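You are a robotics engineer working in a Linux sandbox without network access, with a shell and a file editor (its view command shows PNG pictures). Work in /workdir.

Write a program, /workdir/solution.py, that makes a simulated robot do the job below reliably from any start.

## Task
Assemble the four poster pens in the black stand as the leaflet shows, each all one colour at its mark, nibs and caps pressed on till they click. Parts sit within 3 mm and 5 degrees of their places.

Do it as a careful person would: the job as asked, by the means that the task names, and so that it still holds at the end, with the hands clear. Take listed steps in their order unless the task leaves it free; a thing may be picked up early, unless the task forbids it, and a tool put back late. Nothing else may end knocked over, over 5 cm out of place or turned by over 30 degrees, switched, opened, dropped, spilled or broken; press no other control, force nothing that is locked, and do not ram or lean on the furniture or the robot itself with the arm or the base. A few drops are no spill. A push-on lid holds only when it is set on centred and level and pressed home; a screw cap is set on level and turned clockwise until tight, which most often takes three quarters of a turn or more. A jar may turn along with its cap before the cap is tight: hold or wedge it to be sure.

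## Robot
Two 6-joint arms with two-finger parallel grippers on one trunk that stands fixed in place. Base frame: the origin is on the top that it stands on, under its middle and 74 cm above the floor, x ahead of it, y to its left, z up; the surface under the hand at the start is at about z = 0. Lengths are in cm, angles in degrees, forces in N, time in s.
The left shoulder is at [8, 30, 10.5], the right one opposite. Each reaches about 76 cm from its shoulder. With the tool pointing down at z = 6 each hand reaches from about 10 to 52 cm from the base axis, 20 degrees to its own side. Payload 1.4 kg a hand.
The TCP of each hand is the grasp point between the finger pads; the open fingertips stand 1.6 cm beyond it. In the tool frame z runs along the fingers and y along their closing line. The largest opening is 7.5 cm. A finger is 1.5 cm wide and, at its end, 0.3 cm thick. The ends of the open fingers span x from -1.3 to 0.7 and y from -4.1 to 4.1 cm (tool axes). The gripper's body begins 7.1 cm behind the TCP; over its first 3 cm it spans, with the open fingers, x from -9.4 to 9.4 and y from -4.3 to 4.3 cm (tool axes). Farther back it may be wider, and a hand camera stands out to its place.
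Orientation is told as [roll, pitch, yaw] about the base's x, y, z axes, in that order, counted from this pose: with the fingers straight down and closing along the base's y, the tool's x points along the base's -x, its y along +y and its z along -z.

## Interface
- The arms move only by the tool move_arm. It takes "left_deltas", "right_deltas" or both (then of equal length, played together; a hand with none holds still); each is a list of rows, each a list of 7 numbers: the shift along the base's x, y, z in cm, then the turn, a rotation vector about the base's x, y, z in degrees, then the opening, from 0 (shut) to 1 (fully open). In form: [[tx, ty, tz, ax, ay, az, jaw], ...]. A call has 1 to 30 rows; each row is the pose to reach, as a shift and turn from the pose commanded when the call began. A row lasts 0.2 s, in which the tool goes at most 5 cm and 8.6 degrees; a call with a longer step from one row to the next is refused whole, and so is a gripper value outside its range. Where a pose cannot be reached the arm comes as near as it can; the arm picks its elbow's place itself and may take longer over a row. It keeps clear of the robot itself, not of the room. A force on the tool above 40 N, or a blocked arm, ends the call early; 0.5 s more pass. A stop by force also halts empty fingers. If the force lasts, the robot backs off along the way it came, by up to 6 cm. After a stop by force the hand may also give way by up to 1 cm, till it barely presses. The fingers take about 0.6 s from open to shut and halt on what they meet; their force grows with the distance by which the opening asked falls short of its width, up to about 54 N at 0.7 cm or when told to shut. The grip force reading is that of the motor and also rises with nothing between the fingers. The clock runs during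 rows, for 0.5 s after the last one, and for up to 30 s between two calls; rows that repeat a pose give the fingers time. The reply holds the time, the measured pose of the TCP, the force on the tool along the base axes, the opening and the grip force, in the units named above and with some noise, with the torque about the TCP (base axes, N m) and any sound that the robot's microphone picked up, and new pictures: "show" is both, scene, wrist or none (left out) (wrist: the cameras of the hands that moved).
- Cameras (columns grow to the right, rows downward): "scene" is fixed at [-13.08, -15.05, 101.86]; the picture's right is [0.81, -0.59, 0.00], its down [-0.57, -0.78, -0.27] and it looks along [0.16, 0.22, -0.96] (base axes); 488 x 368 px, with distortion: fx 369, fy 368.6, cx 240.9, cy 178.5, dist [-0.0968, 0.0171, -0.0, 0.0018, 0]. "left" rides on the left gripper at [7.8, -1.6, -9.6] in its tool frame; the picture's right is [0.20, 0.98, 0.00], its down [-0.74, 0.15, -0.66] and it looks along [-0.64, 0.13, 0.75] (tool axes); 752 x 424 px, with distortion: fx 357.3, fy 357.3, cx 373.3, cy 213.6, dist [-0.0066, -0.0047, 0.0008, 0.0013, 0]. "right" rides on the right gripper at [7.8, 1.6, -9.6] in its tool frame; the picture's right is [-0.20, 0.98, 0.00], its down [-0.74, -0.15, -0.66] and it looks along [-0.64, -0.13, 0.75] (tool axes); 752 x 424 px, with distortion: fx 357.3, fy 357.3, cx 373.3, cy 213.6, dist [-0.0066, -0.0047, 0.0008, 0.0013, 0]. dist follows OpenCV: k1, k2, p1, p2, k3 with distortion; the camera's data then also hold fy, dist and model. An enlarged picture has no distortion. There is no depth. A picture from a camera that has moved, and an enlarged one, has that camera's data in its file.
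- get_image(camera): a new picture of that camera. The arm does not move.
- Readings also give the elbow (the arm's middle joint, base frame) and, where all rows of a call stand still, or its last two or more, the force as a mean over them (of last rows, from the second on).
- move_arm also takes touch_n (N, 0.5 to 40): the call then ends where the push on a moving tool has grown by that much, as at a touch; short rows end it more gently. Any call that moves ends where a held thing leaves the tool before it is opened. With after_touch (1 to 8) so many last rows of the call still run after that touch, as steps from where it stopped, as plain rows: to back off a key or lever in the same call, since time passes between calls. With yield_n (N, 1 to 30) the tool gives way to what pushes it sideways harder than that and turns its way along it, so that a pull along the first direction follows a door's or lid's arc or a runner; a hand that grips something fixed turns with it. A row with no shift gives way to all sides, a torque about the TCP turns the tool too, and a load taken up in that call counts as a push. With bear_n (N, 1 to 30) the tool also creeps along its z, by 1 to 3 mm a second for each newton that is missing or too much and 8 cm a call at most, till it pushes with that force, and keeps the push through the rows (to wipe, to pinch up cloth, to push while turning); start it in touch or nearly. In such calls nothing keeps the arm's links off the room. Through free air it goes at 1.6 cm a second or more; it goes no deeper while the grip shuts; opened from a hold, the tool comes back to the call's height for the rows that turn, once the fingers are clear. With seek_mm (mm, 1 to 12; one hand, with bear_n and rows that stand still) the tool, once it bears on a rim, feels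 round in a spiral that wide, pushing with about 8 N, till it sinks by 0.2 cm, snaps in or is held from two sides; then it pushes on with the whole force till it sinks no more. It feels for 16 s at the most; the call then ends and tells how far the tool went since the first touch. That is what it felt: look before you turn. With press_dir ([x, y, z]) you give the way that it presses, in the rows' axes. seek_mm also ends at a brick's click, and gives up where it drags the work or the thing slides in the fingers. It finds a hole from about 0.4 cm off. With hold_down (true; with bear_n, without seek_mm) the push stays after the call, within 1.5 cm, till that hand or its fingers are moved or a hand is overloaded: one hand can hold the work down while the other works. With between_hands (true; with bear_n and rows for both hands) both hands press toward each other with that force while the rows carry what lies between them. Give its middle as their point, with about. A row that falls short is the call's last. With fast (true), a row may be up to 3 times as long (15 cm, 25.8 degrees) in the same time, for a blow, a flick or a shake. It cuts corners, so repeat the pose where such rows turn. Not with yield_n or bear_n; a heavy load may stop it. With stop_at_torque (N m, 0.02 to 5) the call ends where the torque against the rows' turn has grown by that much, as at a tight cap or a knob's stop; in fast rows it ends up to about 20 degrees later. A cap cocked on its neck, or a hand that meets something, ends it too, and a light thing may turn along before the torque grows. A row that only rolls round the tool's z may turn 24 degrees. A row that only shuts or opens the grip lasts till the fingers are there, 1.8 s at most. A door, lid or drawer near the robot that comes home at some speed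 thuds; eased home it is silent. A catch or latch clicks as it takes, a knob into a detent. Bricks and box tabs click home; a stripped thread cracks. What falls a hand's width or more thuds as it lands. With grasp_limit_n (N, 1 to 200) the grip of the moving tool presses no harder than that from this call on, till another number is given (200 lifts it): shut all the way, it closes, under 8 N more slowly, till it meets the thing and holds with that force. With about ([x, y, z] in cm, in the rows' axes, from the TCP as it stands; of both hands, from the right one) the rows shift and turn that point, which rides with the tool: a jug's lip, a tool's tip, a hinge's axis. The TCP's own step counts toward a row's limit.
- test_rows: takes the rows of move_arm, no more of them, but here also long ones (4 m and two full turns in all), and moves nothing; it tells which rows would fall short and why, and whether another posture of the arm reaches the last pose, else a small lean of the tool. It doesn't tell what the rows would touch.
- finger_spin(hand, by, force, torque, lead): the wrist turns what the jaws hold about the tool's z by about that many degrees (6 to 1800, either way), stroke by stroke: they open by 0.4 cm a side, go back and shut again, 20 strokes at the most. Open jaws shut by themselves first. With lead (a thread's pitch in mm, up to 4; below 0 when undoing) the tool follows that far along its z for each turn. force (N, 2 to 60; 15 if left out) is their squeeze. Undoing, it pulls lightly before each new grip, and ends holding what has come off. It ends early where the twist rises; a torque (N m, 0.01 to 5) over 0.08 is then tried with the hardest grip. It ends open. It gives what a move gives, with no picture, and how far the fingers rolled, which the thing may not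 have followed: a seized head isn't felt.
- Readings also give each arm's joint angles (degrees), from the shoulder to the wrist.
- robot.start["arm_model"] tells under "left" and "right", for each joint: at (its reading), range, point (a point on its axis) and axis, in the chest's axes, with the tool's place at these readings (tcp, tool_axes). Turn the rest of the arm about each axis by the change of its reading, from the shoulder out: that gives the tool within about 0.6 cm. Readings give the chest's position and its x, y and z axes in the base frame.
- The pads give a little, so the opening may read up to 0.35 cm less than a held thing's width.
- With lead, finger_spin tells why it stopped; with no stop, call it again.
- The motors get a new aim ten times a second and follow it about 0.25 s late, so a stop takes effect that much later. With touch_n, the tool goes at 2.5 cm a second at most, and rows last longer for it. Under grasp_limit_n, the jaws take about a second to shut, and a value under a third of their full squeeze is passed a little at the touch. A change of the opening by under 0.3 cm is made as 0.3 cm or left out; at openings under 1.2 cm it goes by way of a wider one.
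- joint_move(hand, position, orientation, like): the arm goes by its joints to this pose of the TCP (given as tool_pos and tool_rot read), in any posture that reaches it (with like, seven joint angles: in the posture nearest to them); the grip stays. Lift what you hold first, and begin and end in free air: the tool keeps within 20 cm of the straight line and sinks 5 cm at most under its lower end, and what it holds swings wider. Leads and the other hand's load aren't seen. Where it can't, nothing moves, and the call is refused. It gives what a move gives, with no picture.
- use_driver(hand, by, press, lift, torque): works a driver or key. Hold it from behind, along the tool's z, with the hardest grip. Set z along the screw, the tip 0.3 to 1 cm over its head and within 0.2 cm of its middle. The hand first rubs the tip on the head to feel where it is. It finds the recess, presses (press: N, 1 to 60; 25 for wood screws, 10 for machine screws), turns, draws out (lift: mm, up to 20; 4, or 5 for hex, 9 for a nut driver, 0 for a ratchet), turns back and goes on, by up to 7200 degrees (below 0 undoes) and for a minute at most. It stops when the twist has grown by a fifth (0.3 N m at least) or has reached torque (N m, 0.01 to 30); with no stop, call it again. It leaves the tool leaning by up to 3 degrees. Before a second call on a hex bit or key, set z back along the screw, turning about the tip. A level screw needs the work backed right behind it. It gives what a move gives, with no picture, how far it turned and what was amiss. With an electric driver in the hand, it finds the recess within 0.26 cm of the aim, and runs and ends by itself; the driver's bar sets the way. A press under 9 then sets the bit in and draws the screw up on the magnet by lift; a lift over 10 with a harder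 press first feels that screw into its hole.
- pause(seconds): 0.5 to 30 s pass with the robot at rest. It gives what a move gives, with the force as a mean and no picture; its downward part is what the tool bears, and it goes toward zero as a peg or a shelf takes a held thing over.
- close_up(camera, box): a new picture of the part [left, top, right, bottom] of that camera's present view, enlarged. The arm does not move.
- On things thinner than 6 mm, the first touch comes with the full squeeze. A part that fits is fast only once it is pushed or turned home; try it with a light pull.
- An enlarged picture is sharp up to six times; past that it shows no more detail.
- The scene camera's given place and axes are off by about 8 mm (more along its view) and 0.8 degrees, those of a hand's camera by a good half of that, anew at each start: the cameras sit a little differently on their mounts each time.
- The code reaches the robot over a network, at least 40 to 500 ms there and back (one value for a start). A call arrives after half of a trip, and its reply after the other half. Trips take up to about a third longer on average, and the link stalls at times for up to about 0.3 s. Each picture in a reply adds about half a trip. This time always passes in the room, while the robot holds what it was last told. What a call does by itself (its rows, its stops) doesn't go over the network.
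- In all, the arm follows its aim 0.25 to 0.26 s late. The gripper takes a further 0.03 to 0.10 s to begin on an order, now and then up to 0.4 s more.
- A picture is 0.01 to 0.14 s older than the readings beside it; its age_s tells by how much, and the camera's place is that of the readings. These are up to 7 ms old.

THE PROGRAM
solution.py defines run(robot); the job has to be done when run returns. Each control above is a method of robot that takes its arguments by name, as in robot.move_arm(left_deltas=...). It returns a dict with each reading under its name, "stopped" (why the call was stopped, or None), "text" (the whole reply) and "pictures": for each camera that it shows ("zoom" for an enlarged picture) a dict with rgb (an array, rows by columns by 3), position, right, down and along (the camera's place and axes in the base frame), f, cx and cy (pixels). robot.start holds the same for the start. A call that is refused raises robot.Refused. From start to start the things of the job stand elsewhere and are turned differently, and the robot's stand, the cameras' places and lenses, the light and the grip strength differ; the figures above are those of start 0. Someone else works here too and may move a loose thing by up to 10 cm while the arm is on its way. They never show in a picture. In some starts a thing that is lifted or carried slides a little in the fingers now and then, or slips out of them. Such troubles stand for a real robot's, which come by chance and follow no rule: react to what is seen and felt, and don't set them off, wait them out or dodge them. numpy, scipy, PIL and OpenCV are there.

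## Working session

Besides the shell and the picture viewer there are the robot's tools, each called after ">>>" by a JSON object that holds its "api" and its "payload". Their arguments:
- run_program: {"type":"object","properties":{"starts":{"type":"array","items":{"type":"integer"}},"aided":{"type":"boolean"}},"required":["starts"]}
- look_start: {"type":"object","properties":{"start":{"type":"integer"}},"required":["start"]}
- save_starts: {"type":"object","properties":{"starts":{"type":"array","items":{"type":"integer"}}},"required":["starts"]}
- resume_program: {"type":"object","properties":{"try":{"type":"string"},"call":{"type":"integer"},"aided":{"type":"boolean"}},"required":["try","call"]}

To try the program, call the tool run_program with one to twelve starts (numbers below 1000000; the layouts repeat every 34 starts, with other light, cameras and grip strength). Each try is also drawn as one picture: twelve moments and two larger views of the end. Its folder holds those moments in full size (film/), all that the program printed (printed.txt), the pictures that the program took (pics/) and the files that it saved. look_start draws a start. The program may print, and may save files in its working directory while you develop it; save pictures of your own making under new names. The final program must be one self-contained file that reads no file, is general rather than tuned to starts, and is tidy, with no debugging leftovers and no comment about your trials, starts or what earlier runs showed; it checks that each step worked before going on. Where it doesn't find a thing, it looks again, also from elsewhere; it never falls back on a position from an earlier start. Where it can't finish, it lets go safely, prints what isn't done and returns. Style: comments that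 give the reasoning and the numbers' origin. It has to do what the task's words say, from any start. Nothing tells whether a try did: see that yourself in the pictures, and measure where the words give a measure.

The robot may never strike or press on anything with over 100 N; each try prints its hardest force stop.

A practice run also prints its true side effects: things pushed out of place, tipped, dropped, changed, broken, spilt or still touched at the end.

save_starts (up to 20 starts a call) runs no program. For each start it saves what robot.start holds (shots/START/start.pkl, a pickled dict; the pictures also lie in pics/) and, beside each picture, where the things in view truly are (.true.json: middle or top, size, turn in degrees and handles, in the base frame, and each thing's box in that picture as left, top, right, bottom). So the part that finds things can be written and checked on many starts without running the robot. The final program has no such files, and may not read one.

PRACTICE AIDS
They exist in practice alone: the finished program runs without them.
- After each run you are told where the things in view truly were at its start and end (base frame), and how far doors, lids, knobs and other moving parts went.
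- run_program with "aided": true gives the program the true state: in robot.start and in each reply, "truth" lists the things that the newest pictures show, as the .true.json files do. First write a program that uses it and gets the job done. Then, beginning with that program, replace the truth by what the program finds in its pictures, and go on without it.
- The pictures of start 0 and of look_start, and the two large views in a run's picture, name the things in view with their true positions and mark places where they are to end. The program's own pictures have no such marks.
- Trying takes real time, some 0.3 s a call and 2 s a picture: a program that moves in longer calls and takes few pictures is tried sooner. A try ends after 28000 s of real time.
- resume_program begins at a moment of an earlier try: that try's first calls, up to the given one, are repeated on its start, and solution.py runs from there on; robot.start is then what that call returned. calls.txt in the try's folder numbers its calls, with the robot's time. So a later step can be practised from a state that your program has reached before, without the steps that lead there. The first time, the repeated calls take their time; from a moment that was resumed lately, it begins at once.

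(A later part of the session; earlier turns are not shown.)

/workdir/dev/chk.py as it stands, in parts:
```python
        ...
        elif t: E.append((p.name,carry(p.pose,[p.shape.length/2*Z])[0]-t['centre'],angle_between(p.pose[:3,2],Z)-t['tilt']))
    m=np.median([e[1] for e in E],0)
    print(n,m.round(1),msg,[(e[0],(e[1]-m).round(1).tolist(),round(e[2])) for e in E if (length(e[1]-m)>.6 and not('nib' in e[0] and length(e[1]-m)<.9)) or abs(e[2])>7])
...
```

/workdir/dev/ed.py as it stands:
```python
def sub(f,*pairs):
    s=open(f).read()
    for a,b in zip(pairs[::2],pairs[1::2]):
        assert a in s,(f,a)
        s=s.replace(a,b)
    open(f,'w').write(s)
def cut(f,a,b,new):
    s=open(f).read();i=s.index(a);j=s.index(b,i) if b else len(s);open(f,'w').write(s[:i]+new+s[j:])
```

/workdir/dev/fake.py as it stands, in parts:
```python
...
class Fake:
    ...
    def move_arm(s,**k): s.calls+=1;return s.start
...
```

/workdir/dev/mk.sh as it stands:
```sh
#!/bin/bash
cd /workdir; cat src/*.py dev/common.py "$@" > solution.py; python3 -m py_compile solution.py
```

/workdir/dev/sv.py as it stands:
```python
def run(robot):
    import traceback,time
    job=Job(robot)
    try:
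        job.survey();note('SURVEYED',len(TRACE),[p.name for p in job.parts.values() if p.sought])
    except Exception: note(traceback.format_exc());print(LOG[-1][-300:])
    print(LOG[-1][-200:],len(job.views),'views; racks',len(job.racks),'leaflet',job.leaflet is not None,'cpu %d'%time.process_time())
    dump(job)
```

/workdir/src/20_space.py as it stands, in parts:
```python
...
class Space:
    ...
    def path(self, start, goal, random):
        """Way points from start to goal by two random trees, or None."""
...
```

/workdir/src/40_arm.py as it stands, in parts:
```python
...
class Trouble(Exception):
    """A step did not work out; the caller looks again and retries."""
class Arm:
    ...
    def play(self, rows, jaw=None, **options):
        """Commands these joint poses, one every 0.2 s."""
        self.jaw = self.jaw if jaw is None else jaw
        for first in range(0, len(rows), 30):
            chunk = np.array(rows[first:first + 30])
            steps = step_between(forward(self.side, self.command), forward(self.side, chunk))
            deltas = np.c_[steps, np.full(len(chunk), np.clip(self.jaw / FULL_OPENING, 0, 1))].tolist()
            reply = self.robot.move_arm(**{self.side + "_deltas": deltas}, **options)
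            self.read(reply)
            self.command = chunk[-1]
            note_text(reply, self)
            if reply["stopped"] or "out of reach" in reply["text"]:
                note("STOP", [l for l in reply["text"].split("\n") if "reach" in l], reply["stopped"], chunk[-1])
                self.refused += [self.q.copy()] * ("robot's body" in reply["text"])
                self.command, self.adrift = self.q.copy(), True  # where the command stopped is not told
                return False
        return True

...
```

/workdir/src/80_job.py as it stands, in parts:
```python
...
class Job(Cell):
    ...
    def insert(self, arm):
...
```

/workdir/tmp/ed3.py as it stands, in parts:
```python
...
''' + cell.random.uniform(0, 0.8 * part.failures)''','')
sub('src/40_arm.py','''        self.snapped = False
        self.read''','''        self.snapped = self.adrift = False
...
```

```bash
cd /workdir && python3 - <<'E'
import sys; sys.path.insert(0,'dev')
from ed import *
sub('src/40_arm.py','''            reply = self.robot.move_arm(**{self.side + "_deltas": deltas}, **options)
''','''            try:
                reply = self.robot.move_arm(**{self.side + "_deltas": deltas}, **options)
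            except self.robot.Refused as refusal:
                raise Trouble("the %s arm refused a move: %s" % (self.side, refusal)) from refusal
''')
sub('dev/chk.py',"    m=np.median","    if not E: continue\n    m=np.median")
E
dev/mk.sh dev/sv.py; python3 dev/chk.py 26 2>&1 | tail -12
```

```text
6 [-2.4  0.5  0. ] ['MISSING green core', 'MISSING blue nib'] [('yellow cap', [0.0, -0.2, 0.3], -13)]
8 [0.2 0.1 0. ] [] []
9 [-0.3  0.3  0. ] [] [('yellow barrel', [-0.6, 0.6, -0.6], 1), ('green core', [0.2, 1.0, -0.6], 1)]
10 [-0.3  0.5  0. ] [] [('green cap', [0.6, -0.1, -0.0], 1)]
11 [ 0.9 -0.5  0. ] [] [('yellow barrel', [0.7, 0.2, 0.0], 0), ('blue barrel', [0.6, 0.4, 0.0], 0), ('red core', [0.6, 0.4, -0.1], 0), ('blue core', [0.5, 0.4, -0.1], 0)]
12 [-0.2  0.1  0. ] [] []
13 [0.9 0.1 0. ] [] []
14 [-0.4  0.4 -0. ] [] [('yellow core', [-1.0, 1.2, 0.0], 1)]
15 [-0.2  0.4  0. ] [] []
```

View /workdir/tmp/a.png

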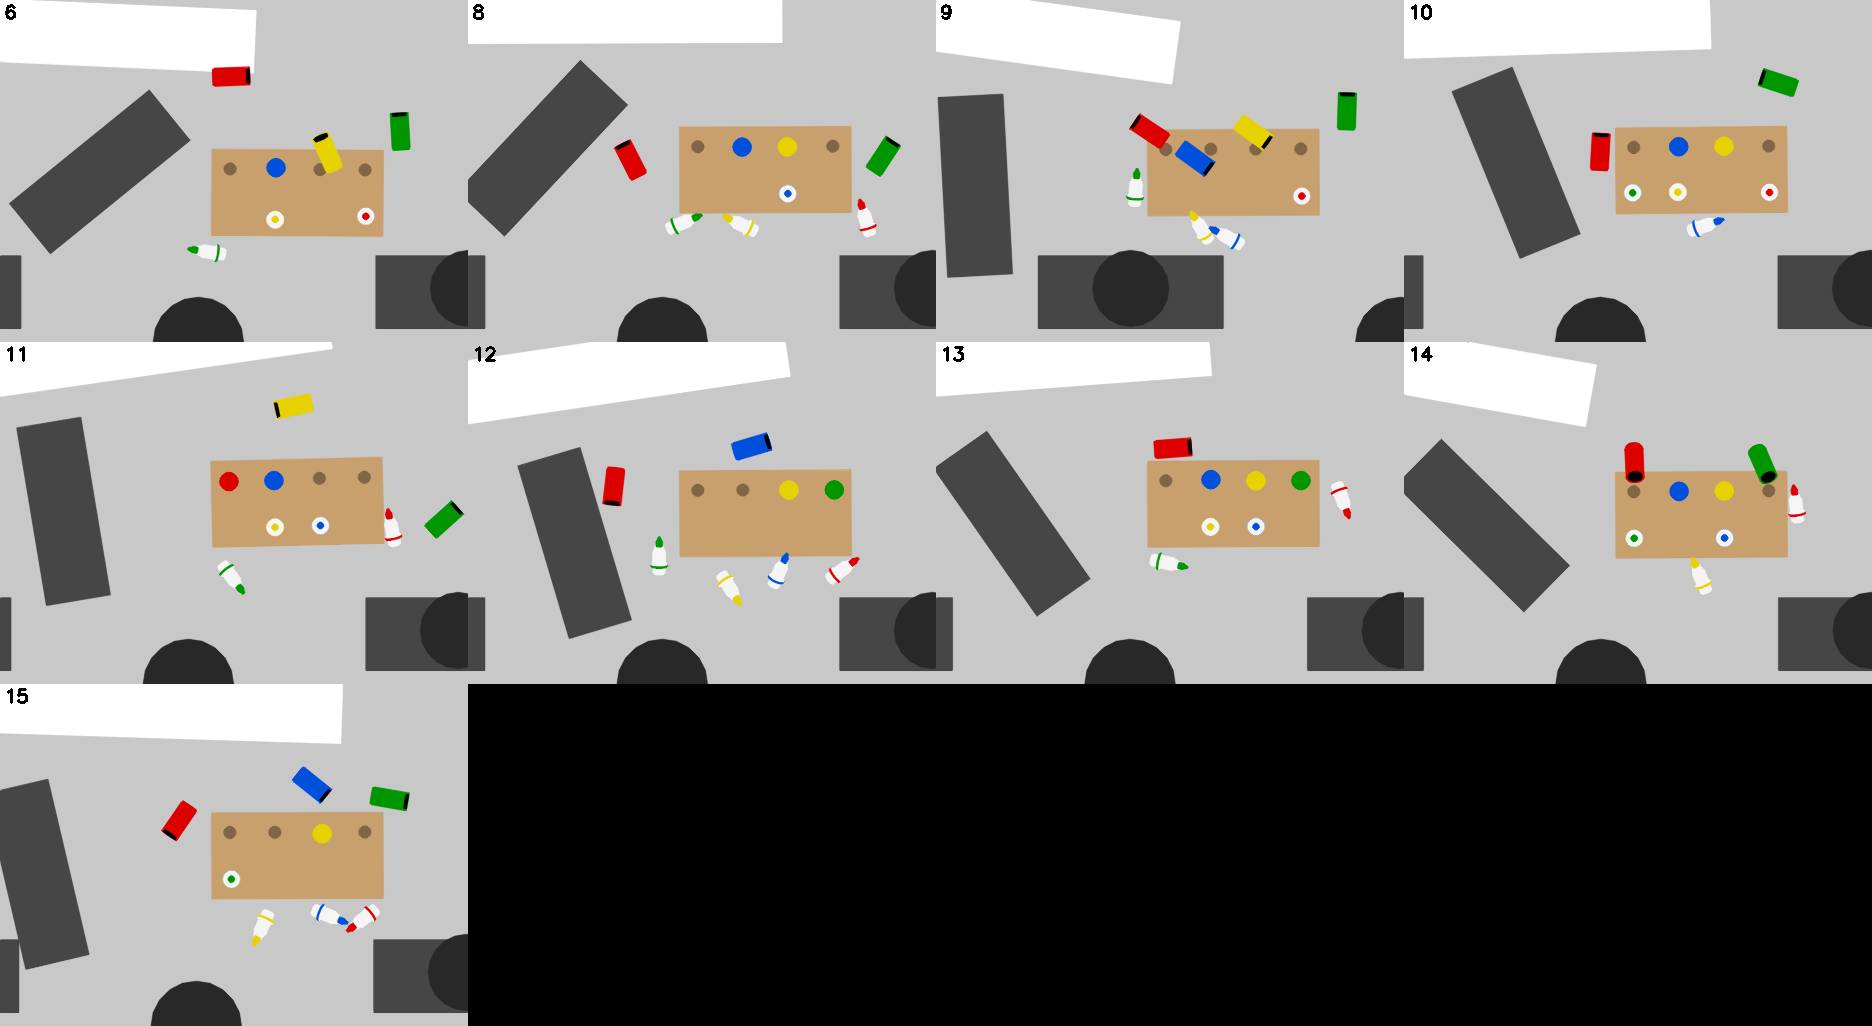

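>>> {"api": "run_program", "payload": {"starts": [5,6,16,18,19,20,21,22,23,24]}}

```text
start 5: the program ran to its end; ended at 223 s after 78 calls; force stops 0; side effects: none; picture: runs/027_start5/film.png
truly, at the start (base frame, cm): iron pen stand middle [17.9, 23.0, 1.9], turned -105.0 degrees; red pen barrel middle [21.6, 43.0, 5.2], turned -90.0 degrees; red ink core middle [16.4, 48.0, 4.6], turned -90.0 degrees; yellow pen barrel middle [21.6, 53.0, 5.2], turned -90.0 degrees; yellow ink core middle [16.4, 38.0, 4.6], turned -90.0 degrees; green pen barrel middle [21.6, 38.0, 5.2], turned -90.0 degrees; green ink core middle [16.4, 53.0, 4.6], turned -90.0 degrees; blue pen barrel middle [21.6, 48.0, 5.2], turned -90.0 degrees; blue ink core middle [16.4, 43.0, 4.6], turned -90.0 degrees; red pen cap middle [21.6, 6.0, 3.4], turned -90.0 degrees; yellow pen nib middle [16.4, 1.0, 2.7], turned -90.0 degrees; yellow pen cap middle [29.4, -6.4, 1.0], turned 166.0 degrees; green pen nib middle [16.4, 6.0, 2.7], turned -90.0 degrees; green pen cap middle [18.9, -13.7, 1.0], turned -96.0 degrees; blue pen nib middle [12.9, -3.8, 0.7], turned 135.0 degrees; blue pen cap middle [21.6, 1.0, 3.4], turned -90.0 degrees
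truly, at the end (base frame, cm): iron pen stand middle [17.9, 23.0, 1.9], turned -105.0 degrees; red pen barrel middle [21.6, 43.0, 5.2], turned -90.0 degrees; red ink core middle [16.4, 48.0, 4.6], turned -90.0 degrees; yellow pen barrel middle [21.6, 53.0, 5.2], turned -90.0 degrees; yellow ink core middle [16.4, 38.0, 4.6], turned -90.0 degrees; green pen barrel middle [21.6, 38.0, 5.2], turned -90.0 degrees; green ink core middle [16.4, 53.0, 4.6], turned -90.0 degrees; blue pen barrel middle [21.6, 48.0, 5.2], turned -90.0 degrees; blue ink core middle [16.4, 43.0, 4.6], turned -90.0 degrees; red pen cap middle [21.6, 6.0, 3.4], turned -90.0 degrees; yellow pen nib middle [16.4, 1.0, 2.7], turned -90.0 degrees; yellow pen cap middle [29.4, -6.4, 1.0], turned 166.0 degrees; green pen nib middle [16.4, 6.0, 2.7], turned -90.0 degrees; green pen cap middle [18.9, -13.7, 1.0], turned -96.0 degrees; blue pen nib middle [12.9, -3.8, 0.7], turned 135.0 degrees; blue pen cap middle [21.6, 1.0, 3.4], turned -90.0 degrees
SURVEYED 33 [] 18 views; racks 2 leaflet True cpu 56

start 6: the program ran to its end; ended at 226 s after 89 calls; force stops 0; side effects: none; picture: runs/027_start6/film.png
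truly, at the start (base frame, cm): iron pen stand middle [21.2, 10.5, 1.9], turned -51.0 degrees; red pen barrel middle [22.4, 33.4, 5.2], turned -86.0 degrees; red ink core middle [16.9, 38.0, 4.6], turned -86.0 degrees; yellow pen barrel middle [21.7, 43.3, 5.2], turned -86.0 degrees; yellow ink core middle [17.6, 28.0, 4.6], turned -86.0 degrees; green pen barrel middle [22.8, 28.4, 5.2], turned -86.0 degrees; green ink core middle [16.6, 43.0, 4.6], turned -86.0 degrees; blue pen barrel middle [22.1, 38.4, 5.2], turned -86.0 degrees; blue ink core middle [17.3, 33.0, 4.6], turned -86.0 degrees; red pen nib middle [16.4, -19.0, 2.7], turned -90.0 degrees; red pen cap middle [32.5, -4.1, 1.0], turned -178.0 degrees; yellow pen nib middle [16.4, -9.0, 2.7], turned -90.0 degrees; yellow pen cap middle [23.4, -14.7, 2.4], turned 102.0 degrees; green pen nib middle [12.8, -1.4, 0.7], turned 132.0 degrees; green pen cap middle [25.8, -22.7, 1.0], turned -86.0 degrees; blue pen nib middle [16.4, -14.0, 2.7], turned -90.0 degrees
truly, at the end (base frame, cm): iron pen stand middle [21.2, 10.5, 1.9], turned -51.0 degrees; red pen barrel middle [22.4, 33.4, 5.2], turned -86.0 degrees; red ink core middle [16.9, 38.0, 4.6], turned -86.0 degrees; yellow pen barrel middle [21.7, 43.3, 5.2], turned -86.0 degrees; yellow ink core middle [17.6, 28.0, 4.6], turned -86.0 degrees; green pen barrel middle [22.8, 28.4, 5.2], turned -86.0 degrees; green ink core middle [16.6, 43.0, 4.6], turned -86.0 degrees; blue pen barrel middle [22.1, 38.4, 5.2], turned -86.0 degrees; blue ink core middle [17.3, 33.0, 4.6], turned -86.0 degrees; red pen nib middle [16.4, -19.0, 2.7], turned -90.0 degrees; red pen cap middle [32.5, -4.1, 1.0], turned -178.0 degrees; yellow pen nib middle [16.4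, -9.0, 2.7], turned -90.0 degrees; yellow pen cap middle [23.4, -14.7, 2.4], turned 102.0 degrees; green pen nib middle [12.8, -1.4, 0.7], turned 132.0 degrees; green pen cap middle [25.8, -22.7, 1.0], turned -86.0 degrees; blue pen nib middle [16.4, -14.0, 2.7], turned -90.0 degrees
SURVEYED 36 [] 20 views; racks 2 leaflet True cpu 70

start 16: the program ran to its end; ended at 311 s after 105 calls; force stops 0; side effects: none; picture: runs/027_start16/film.png
truly, at the start (base frame, cm): iron pen stand middle [23.5, 21.8, 1.9], turned -64.0 degrees; red pen barrel middle [21.6, 43.0, 5.2], turned -90.0 degrees; red ink core middle [16.4, 48.0, 4.6], turned -90.0 degrees; yellow pen barrel middle [21.6, 53.0, 5.2], turned -90.0 degrees; yellow ink core middle [16.4, 38.0, 4.6], turned -90.0 degrees; green pen barrel middle [21.6, 38.0, 5.2], turned -90.0 degrees; green ink core middle [16.4, 53.0, 4.6], turned -90.0 degrees; blue pen barrel middle [21.6, 48.0, 5.2], turned -90.0 degrees; blue ink core middle [16.4, 43.0, 4.6], turned -90.0 degrees; red pen nib middle [17.5, -8.4, 2.7], turned -90.0 degrees; yellow pen nib middle [17.5, 1.6, 2.7], turned -90.0 degrees; green pen nib middle [17.5, 6.6, 2.7], turned -90.0 degrees; green pen cap middle [25.8, -18.2, 1.0], turned -90.0 degrees; blue pen nib middle [13.2, -4.0, 0.7], turned 136.0 degrees; teal t-shirt middle [43.3, -38.0, 3.0], its own corners (two of the hem, then the upper outer ends) [[35.6, -35.9, 0.2], [42.2, -40.9, 0.5], [42.1, -46.6, 0.1], [37.8, -29.1, 0.1]], the middle of its top edge [53.2, -40.5, 0.9], 18% lying open; barrel rack middle [19.0, 45.5, 1.2], turned -90.0 degrees
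truly, at the end (base frame, cm): iron pen stand middle [23.5, 21.8, 1.9], turned -64.0 degrees; red pen barrel middle [21.6, 43.0, 5.2], turned -90.0 degrees; red ink core middle [16.4, 48.0, 4.6], turned -90.0 degrees; yellow pen barrel middle [21.6, 53.0, 5.2], turned -90.0 degrees; yellow ink core middle [16.4, 38.0, 4.6], turned -90.0 degrees; green pen barrel middle [21.6, 38.0, 5.2], turned -90.0 degrees; green ink core middle [16.4, 53.0, 4.6], turned -90.0 degrees; blue pen barrel middle [21.6, 48.0, 5.2], turned -90.0 degrees; blue ink core middle [16.4, 43.0, 4.6], turned -90.0 degrees; red pen nib middle [17.5, -8.4, 2.7], turned -90.0 degrees; red pen cap middle [24.4, 7.5, 2.4], turned -124.0 degrees; yellow pen nib middle [17.5, 1.6, 2.7], turned -90.0 degrees; yellow pen cap middle [33.9, -10.5, 1.0], turned 132.0 degrees; green pen nib middle [17.5, 6.6, 2.7], turned -90.0 degrees; green pen cap middle [25.8, -18.2, 1.0], turned -90.0 degrees; blue pen nib middle [13.2, -4.0, 0.7], turned 136.0 degrees
SURVEYED 46 [] 22 views; racks 2 leaflet True cpu 69

start 18: the program ran to its end; ended at 309 s after 109 calls; force stops 0; side effects: none; picture: runs/027_start18/film.png
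truly, at the start (base frame, cm): iron pen stand middle [16.0, 47.1, 1.9], turned -9.0 degrees; red pen barrel middle [22.1, 63.3, 5.2], turned -90.0 degrees; red ink core middle [16.9, 68.3, 4.6], turned -90.0 degrees; yellow pen barrel middle [22.1, 73.3, 5.2], turned -90.0 degrees; yellow ink core middle [16.9, 58.3, 4.6], turned -90.0 degrees; green pen barrel middle [22.1, 58.3, 5.2], turned -90.0 degrees; green ink core middle [16.9, 73.3, 4.6], turned -90.0 degrees; blue pen barrel middle [22.1, 68.3, 5.2], turned -90.0 degrees; blue ink core middle [16.9, 63.3, 4.6], turned -90.0 degrees; red pen cap middle [20.9, 29.8, 1.0], turned 85.0 degrees; yellow pen nib middle [11.6, 18.8, 0.7], turned -123.0 degrees; yellow pen cap middle [33.2, 16.5, 1.0], turned 173.0 degrees; green pen nib middle [16.4, 26.0, 2.7], turned -90.0 degrees; green pen cap middle [21.6, 11.0, 3.4], turned -90.0 degrees; blue pen cap middle [18.4, 19.6, 2.4], turned -62.0 degrees; teal t-shirt middle [43.3, -18.0, 3.0], its own corners (two of the hem, then the upper outer ends) [[35.6, -15.9, 0.2], [42.2, -20.9, 0.5], [42.1, -26.6, 0.1], [37.8, -9.1, 0.1]], the middle of its top edge [53.2, -20.5, 0.9], 18% lying open
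truly, at the end (base frame, cm): iron pen stand middle [16.0, 47.1, 1.9], turned -9.0 degrees; red pen barrel middle [22.1, 63.3, 5.2], turned -90.0 degrees; red ink core middle [16.9, 68.3, 4.6], turned -90.0 degrees; yellow pen barrel middle [22.1, 73.3, 5.2], turned -90.0 degrees; yellow ink core middle [16.9, 58.3, 4.6], turned -90.0 degrees; green pen barrel middle [22.1, 58.3, 5.2], turned -90.0 degrees; green ink core middle [16.9, 73.3, 4.6], turned -90.0 degrees; blue pen barrel middle [22.1, 68.3, 5.2], turned -90.0 degrees; blue ink core middle [16.9, 63.3, 4.6], turned -90.0 degrees; red pen nib middle [16.4, 11.0, 2.7], turned -90.0 degrees; red pen cap middle [20.9, 29.8, 1.0], turned 85.0 degrees; yellow pen nib middle [11.6, 18.8, 0.7], turned -123.0 degrees; yellow pen cap middle [33.2, 16.5, 1.0], turned 173.0 degrees; green pen nib middle [16.4, 26.0, 2.7], turned -90.0 degrees; green pen cap middle [21.6, 11.0, 3.4], turned -90.0 degrees; blue pen nib middle [16.4, 16.0, 2.7], turned -90.0 degrees
SURVEYED 49 [] 27 views; racks 2 leaflet True cpu 65

start 19: the program ran to its end; ended at 268 s after 83 calls; force stops 0; side effects: none; picture: runs/027_start19/film.png
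truly, at the start (base frame, cm): iron pen stand middle [21.3, 13.0, 1.9], turned 26.0 degrees; red pen barrel middle [21.6, 33.0, 5.2], turned -90.0 degrees; red ink core middle [16.4, 38.0, 4.6], turned -90.0 degrees; yellow pen barrel middle [21.6, 43.0, 5.2], turned -90.0 degrees; yellow ink core middle [16.4, 28.0, 4.6], turned -90.0 degrees; green pen barrel middle [21.6, 28.0, 5.2], turned -90.0 degrees; blue pen barrel middle [21.6, 38.0, 5.2], turned -90.0 degrees; blue ink core middle [16.4, 33.0, 4.6], turned -90.0 degrees; red pen cap middle [28.1, -3.1, 1.0], turned -17.0 degrees; yellow pen nib middle [16.4, -9.0, 2.7], turned -90.0 degrees; yellow pen cap middle [23.3, -13.3, 2.4], turned 147.0 degrees; green pen nib middle [11.4, -5.1, 0.7], turned -126.0 degrees; blue pen nib middle [10.8, -15.2, 0.7], turned -159.0 degrees; blue pen cap middle [20.5, -7.7, 2.4], turned 83.0 degrees; barrel rack middle [19.0, 35.5, 1.2], turned -90.0 degrees; teal t-shirt middle [43.3, -48.0, 3.0], its own corners (two of the hem, then the upper outer ends) [[35.6, -45.9, 0.2], [42.2, -50.9, 0.5], [42.1, -56.6, 0.1], [37.8, -39.1, 0.1]], the middle of its top edge [53.2, -50.5, 0.9], 18% lying open
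truly, at the end (base frame, cm): iron pen stand middle [21.3, 13.0, 1.9], turned 26.0 degrees; red pen barrel middle [21.6, 33.0, 5.2], turned -90.0 degrees; red ink core middle [16.4, 38.0, 4.6], turned -90.0 degrees; yellow pen barrel middle [21.6, 43.0, 5.2], turned -90.0 degrees; yellow ink core middle [16.4, 28.0, 4.6], turned -90.0 degrees; green pen barrel middle [21.6, 28.0, 5.2], turned -90.0 degrees; green ink core middle [16.4, 43.0, 4.6], turned -90.0 degrees; blue pen barrel middle [21.6, 38.0, 5.2], turned -90.0 degrees; blue ink core middle [16.4, 33.0, 4.6], turned -90.0 degrees; yellow pen nib middle [16.4, -9.0, 2.7], turned -90.0 degrees; green pen nib middle [11.4, -5.1, 0.7], turned -126.0 degrees; blue pen nib middle [10.8, -15.2, 0.7], turned -159.0 degrees; blue pen cap middle [20.5, -7.7, 2.4], turned 83.0 degrees; barrel rack middle [19.0, 35.5, 1.2], turned -90.0 degrees; pen set leaflet middle [44.1, 13.0, 13.3], turned -87.0 degrees
SURVEYED 37 [] 18 views; racks 2 leaflet True cpu 66

start 20: the program ran to its end; ended at 228 s after 86 calls; force stops 0; side effects: none; picture: runs/027_start20/film.png
truly, at the start (base frame, cm): iron pen stand middle [21.0, 6.9, 1.9], turned -12.0 degrees; red pen barrel middle [22.5, 33.5, 5.2], turned -89.0 degrees; red ink core middle [17.3, 38.4, 4.6], turned -89.0 degrees; yellow pen barrel middle [22.4, 43.5, 5.2], turned -89.0 degrees; yellow ink core middle [17.4, 28.4, 4.6], turned -89.0 degrees; green pen barrel middle [22.6, 28.5, 5.2], turned -89.0 degrees; green ink core middle [17.2, 43.4, 4.6], turned -89.0 degrees; blue pen barrel middle [22.4, 38.5, 5.2], turned -89.0 degrees; blue ink core middle [17.3, 33.4, 4.6], turned -89.0 degrees; red pen nib middle [16.4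, -19.0, 2.7], turned -90.0 degrees; red pen cap middle [27.4, -4.7, 1.0], turned 25.0 degrees; yellow pen nib middle [16.4, -9.0, 2.7], turned -90.0 degrees; yellow pen cap middle [22.4, -15.3, 2.4], turned 108.0 degrees; green pen nib middle [16.4, -4.0, 2.7], turned -90.0 degrees; green pen cap middle [17.6, -24.4, 1.0], turned -111.0 degrees; blue pen nib middle [16.4, -14.0, 2.7], turned -90.0 degrees
truly, at the end (base frame, cm): iron pen stand middle [21.0, 6.9, 1.9], turned -12.0 degrees; red pen barrel middle [22.5, 33.5, 5.2], turned -89.0 degrees; red ink core middle [17.3, 38.4, 4.6], turned -89.0 degrees; yellow pen barrel middle [22.4, 43.5, 5.2], turned -89.0 degrees; yellow ink core middle [17.4, 28.4, 4.6], turned -89.0 degrees; green pen barrel middle [22.6, 28.5, 5.2], turned -89.0 degrees; green ink core middle [17.2, 43.4, 4.6], turned -89.0 degrees; blue pen barrel middle [22.4, 38.5, 5.2], turned -89.0 degrees; blue ink core middle [17.3, 33.4, 4.6], turned -89.0 degrees; red pen nib middle [16.4, -19.0, 2.7], turned -90.0 degrees; red pen cap middle [27.4, -4.7, 1.0], turned 25.0 degrees; yellow pen nib middle [16.4, -9.0, 2.7], turned -90.0 degrees; yellow pen cap middle [22.4, -15.3, 2.4], turned 108.0 degrees; green pen nib middle [16.4, -4.0, 2.7], turned -90.0 degrees; green pen cap middle [17.6, -24.4, 1.0], turned -111.0 degrees; blue pen nib middle [16.4, -14.0, 2.7], turned -90.0 degrees
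SURVEYED 33 [] 18 views; racks 2 leaflet True cpu 63

start 21: the program ran to its end; ended at 302 s after 105 calls; force stops 0; side effects: none; picture: runs/027_start21/film.png
truly, at the start (base frame, cm): iron pen stand middle [22.5, 32.2, 1.9], turned 3.0 degrees; red pen barrel middle [21.6, 53.0, 5.2], turned -90.0 degrees; red ink core middle [16.4, 58.0, 4.6], turned -90.0 degrees; yellow pen barrel middle [21.6, 63.0, 5.2], turned -90.0 degrees; green pen barrel middle [21.6, 48.0, 5.2], turned -90.0 degrees; green ink core middle [16.4, 63.0, 4.6], turned -90.0 degrees; blue pen barrel middle [21.6, 58.0, 5.2], turned -90.0 degrees; blue ink core middle [16.4, 53.0, 4.6], turned -90.0 degrees; red pen nib middle [13.1, -0.2, 1.3], turned -146.0 degrees; red pen cap middle [21.6, 16.0, 3.4], turned -90.0 degrees; yellow pen nib middle [16.4, 11.0, 2.7], turned -90.0 degrees; yellow pen cap middle [21.6, 6.0, 3.4], turned -90.0 degrees; green pen nib middle [11.9, 15.5, 0.7], turned 61.0 degrees; green pen cap middle [33.4, 1.8, 1.0], turned 179.0 degrees; blue pen nib middle [16.4, 6.0, 2.7], turned -90.0 degrees; blue pen cap middle [21.6, 11.0, 3.4], turned -90.0 degrees
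truly, at the end (base frame, cm): iron pen stand middle [22.5, 32.2, 1.9], turned 3.0 degrees; red pen barrel middle [21.6, 53.0, 5.2], turned -90.0 degrees; red ink core middle [16.4, 58.0, 4.6], turned -90.0 degrees; yellow pen barrel middle [21.6, 63.0, 5.2], turned -90.0 degrees; green ink core middle [16.4, 63.0, 4.6], turned -90.0 degrees; blue pen barrel middle [21.6, 58.0, 5.2], turned -90.0 degrees; red pen nib middle [13.1, -0.2, 1.3], turned -146.0 degrees; red pen cap middle [21.6, 16.0, 3.4], turned -90.0 degrees; yellow pen nib middle [16.4, 11.0, 2.7], turned -90.0 degrees; yellow pen cap middle [21.6, 6.0, 3.4], turned -90.0 degrees; green pen nib middle [11.9, 15.5, 0.7], turned 61.0 degrees; green pen cap middle [33.4, 1.8, 1.0], turned 179.0 degrees; blue pen nib middle [16.4, 6.0, 2.7], turned -90.0 degrees; blue pen cap middle [21.6, 11.0, 3.4], turned -90.0 degrees; barrel rack middle [19.0, 55.5, 1.2], turned -90.0 degrees; pen set leaflet middle [44.0, 32.0, 13.3], turned -90.0 degrees
SURVEYED 46 ['red cap'] 26 views; racks 2 leaflet True cpu 68

start 22: the program ran to its end; ended at 371 s after 115 calls; force stops 0; side effects: none; picture: runs/027_start22/film.png
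truly, at the start (base frame, cm): iron pen stand middle [15.5, 15.4, 1.9], turned -161.0 degrees; red pen barrel middle [21.6, 33.4, 5.2], turned -93.0 degrees; yellow pen barrel middle [22.1, 43.3, 5.2], turned -93.0 degrees; yellow ink core middle [16.2, 28.6, 4.6], turned -93.0 degrees; green pen barrel middle [21.4, 28.4, 5.2], turned -93.0 degrees; blue pen barrel middle [21.9, 38.3, 5.2], turned -93.0 degrees; blue ink core middle [16.4, 33.6, 4.6], turned -93.0 degrees; red pen nib middle [13.7, -23.0, 0.7], turned -34.0 degrees; red pen cap middle [28.1, -6.2, 1.0], turned 129.0 degrees; yellow pen nib middle [16.4, -9.0, 2.7], turned -90.0 degrees; yellow pen cap middle [26.9, -17.0, 1.0], turned -3.0 degrees; green pen nib middle [16.4, -4.0, 2.7], turned -90.0 degrees; green pen cap middle [18.3, -19.1, 2.4], turned 108.0 degrees; blue pen nib middle [11.3, -12.2, 0.7], turned -166.0 degrees; blue pen cap middle [21.6, -9.0, 3.4], turned -90.0 degrees; barrel rack middle [19.2, 36.0, 1.2], turned -93.0 degrees
truly, at the end (base frame, cm): iron pen stand middle [15.5, 15.4, 1.9], turned -161.0 degrees; red pen barrel middle [21.6, 33.4, 5.2], turned -93.0 degrees; red ink core middle [16.7, 38.6, 4.6], turned -93.0 degrees; yellow pen barrel middle [22.1, 43.3, 5.2], turned -93.0 degrees; yellow ink core middle [16.2, 28.6, 4.6], turned -93.0 degrees; green pen barrel middle [21.4, 28.4, 5.2], turned -93.0 degrees; green ink core middle [16.9, 43.6, 4.6], turned -93.0 degrees; blue pen barrel middle [21.9, 38.3, 5.2], turned -93.0 degrees; blue ink core middle [16.4, 33.6, 4.6], turned -93.0 degrees; red pen nib middle [13.7, -23.0, 0.7], turned -34.0 degrees; red pen cap middle [28.1, -6.2, 1.0], turned 129.0 degrees; yellow pen nib middle [16.4, -9.0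, 2.7], turned -90.0 degrees; yellow pen cap middle [26.9, -17.0, 1.0], turned -3.0 degrees; green pen nib middle [16.4, -4.0, 2.7], turned -90.0 degrees; green pen cap middle [18.3, -19.1, 2.4], turned 108.0 degrees; blue pen nib middle [11.3, -12.2, 0.7], turned -166.0 degrees
SURVEYED 53 [] 25 views; racks 2 leaflet True cpu 70

start 23: the program ran to its end; ended at 277 s after 100 calls; force stops 0; side effects: none; picture: runs/027_start23/film.png
truly, at the start (base frame, cm): iron pen stand middle [21.7, 15.0, 1.9], turned 34.0 degrees; red pen barrel middle [21.6, 33.0, 5.2], turned -90.0 degrees; yellow pen barrel middle [21.6, 43.0, 5.2], turned -90.0 degrees; yellow ink core middle [16.4, 28.0, 4.6], turned -90.0 degrees; green pen barrel middle [21.6, 28.0, 5.2], turned -90.0 degrees; blue pen barrel middle [21.6, 38.0, 5.2], turned -90.0 degrees; blue ink core middle [16.4, 33.0, 4.6], turned -90.0 degrees; red pen nib middle [16.4, -19.0, 2.7], turned -90.0 degrees; red pen cap middle [23.1, -3.5, 2.3], turned -141.0 degrees; yellow pen nib middle [12.8, -5.9, 0.7], turned 108.0 degrees; yellow pen cap middle [21.6, -14.0, 3.4], turned -90.0 degrees; green pen nib middle [19.0, -0.6, 0.7], turned -6.0 degrees; blue pen nib middle [11.5, -13.6, 0.7], turned 173.0 degrees; blue pen cap middle [26.5, -12.0, 1.0], turned -27.0 degrees; barrel rack middle [19.0, 35.5, 1.2], turned -90.0 degrees; teal t-shirt middle [43.3, -48.0, 3.0], its own corners (two of the hem, then the upper outer ends) [[35.6, -45.9, 0.2], [42.2, -50.9, 0.5], [42.1, -56.6, 0.1], [37.8, -39.1, 0.1]], the middle of its top edge [53.2, -50.5, 0.9], 18% lying open
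truly, at the end (base frame, cm): iron pen stand middle [21.7, 15.0, 1.9], turned 34.0 degrees; red pen barrel middle [21.6, 33.0, 5.2], turned -90.0 degrees; yellow pen barrel middle [21.6, 43.0, 5.2], turned -90.0 degrees; yellow ink core middle [16.4, 28.0, 4.6], turned -90.0 degrees; green pen barrel middle [21.6, 28.0, 5.2], turned -90.0 degrees; blue pen barrel middle [21.6, 38.0, 5.2], turned -90.0 degrees; blue ink core middle [16.4, 33.0, 4.6], turned -90.0 degrees; red pen cap middle [23.1, -3.5, 2.3], turned -141.0 degrees; yellow pen nib middle [12.8, -5.9, 0.7], turned 108.0 degrees; yellow pen cap middle [21.6, -14.0, 3.4], turned -90.0 degrees; green pen nib middle [19.0, -0.6, 0.7], turned -6.0 degrees; blue pen nib middle [11.5, -13.6, 0.7], turned 173.0 degrees; blue pen cap middle [26.5, -12.0, 1.0], turned -27.0 degrees; pen set leaflet middle [44.0, 12.0, 13.3], turned -90.0 degrees; barrel rack middle [19.0, 35.5, 1.2], turned -90.0 degrees; nib rack middle [19.0, -11.5, 1.0], turned -90.0 degrees
SURVEYED 40 [] 22 views; racks 2 leaflet True cpu 80

start 24: the program ran to its end; ended at 294 s after 114 calls; force stops 0; side effects: none; picture: runs/027_start24/film.png
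truly, at the start (base frame, cm): iron pen stand middle [19.3, 9.7, 1.9], turned -13.0 degrees; red pen barrel middle [21.6, 33.0, 5.2], turned -90.0 degrees; red ink core middle [16.4, 38.0, 4.6], turned -90.0 degrees; yellow pen barrel middle [21.6, 43.0, 5.2], turned -90.0 degrees; yellow ink core middle [16.4, 28.0, 4.6], turned -90.0 degrees; green pen barrel middle [21.6, 28.0, 5.2], turned -90.0 degrees; green ink core middle [16.4, 43.0, 4.6], turned -90.0 degrees; blue pen barrel middle [21.6, 38.0, 5.2], turned -90.0 degrees; blue ink core middle [16.4, 33.0, 4.6], turned -90.0 degrees; red pen nib middle [16.4, -19.0, 2.7], turned -90.0 degrees; red pen cap middle [18.0, -4.7, 2.4], turned 2.0 degrees; yellow pen nib middle [16.4, -9.0, 2.7], turned -90.0 degrees; yellow pen cap middle [21.6, -14.0, 3.4], turned -90.0 degrees; green pen nib middle [11.3, -3.5, 0.7], turned -179.0 degrees; green pen cap middle [23.1, -24.3, 1.0], turned -104.0 degrees; blue pen nib middle [12.7, -11.0, 0.7], turned -69.0 degrees
truly, at the end (base frame, cm): iron pen stand middle [19.3, 9.7, 1.9], turned -13.0 degrees; red pen barrel middle [21.6, 33.0, 5.2], turned -90.0 degrees; red ink core middle [16.4, 38.0, 4.6], turned -90.0 degrees; yellow pen barrel middle [21.6, 43.0, 5.2], turned -90.0 degrees; yellow ink core middle [16.4, 28.0, 4.6], turned -90.0 degrees; green pen barrel middle [21.6, 28.0, 5.2], turned -90.0 degrees; green ink core middle [16.4, 43.0, 4.6], turned -90.0 degrees; blue pen barrel middle [21.6, 38.0, 5.2], turned -90.0 degrees; blue ink core middle [16.4, 33.0, 4.6], turned -90.0 degrees; red pen nib middle [16.4, -19.0, 2.7], turned -90.0 degrees; red pen cap middle [18.0, -4.7, 2.4], turned 2.0 degrees; yellow pen nib middle [16.4, -9.0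, 2.7], turned -90.0 degrees; yellow pen cap middle [21.6, -14.0, 3.4], turned -90.0 degrees; green pen nib middle [11.3, -3.5, 0.7], turned -179.0 degrees; green pen cap middle [23.1, -24.3, 1.0], turned -104.0 degrees; blue pen nib middle [12.7, -11.0, 0.7], turned -69.0 degrees
SURVEYED 49 [] 24 views; racks 2 leaflet True cpu 80
```

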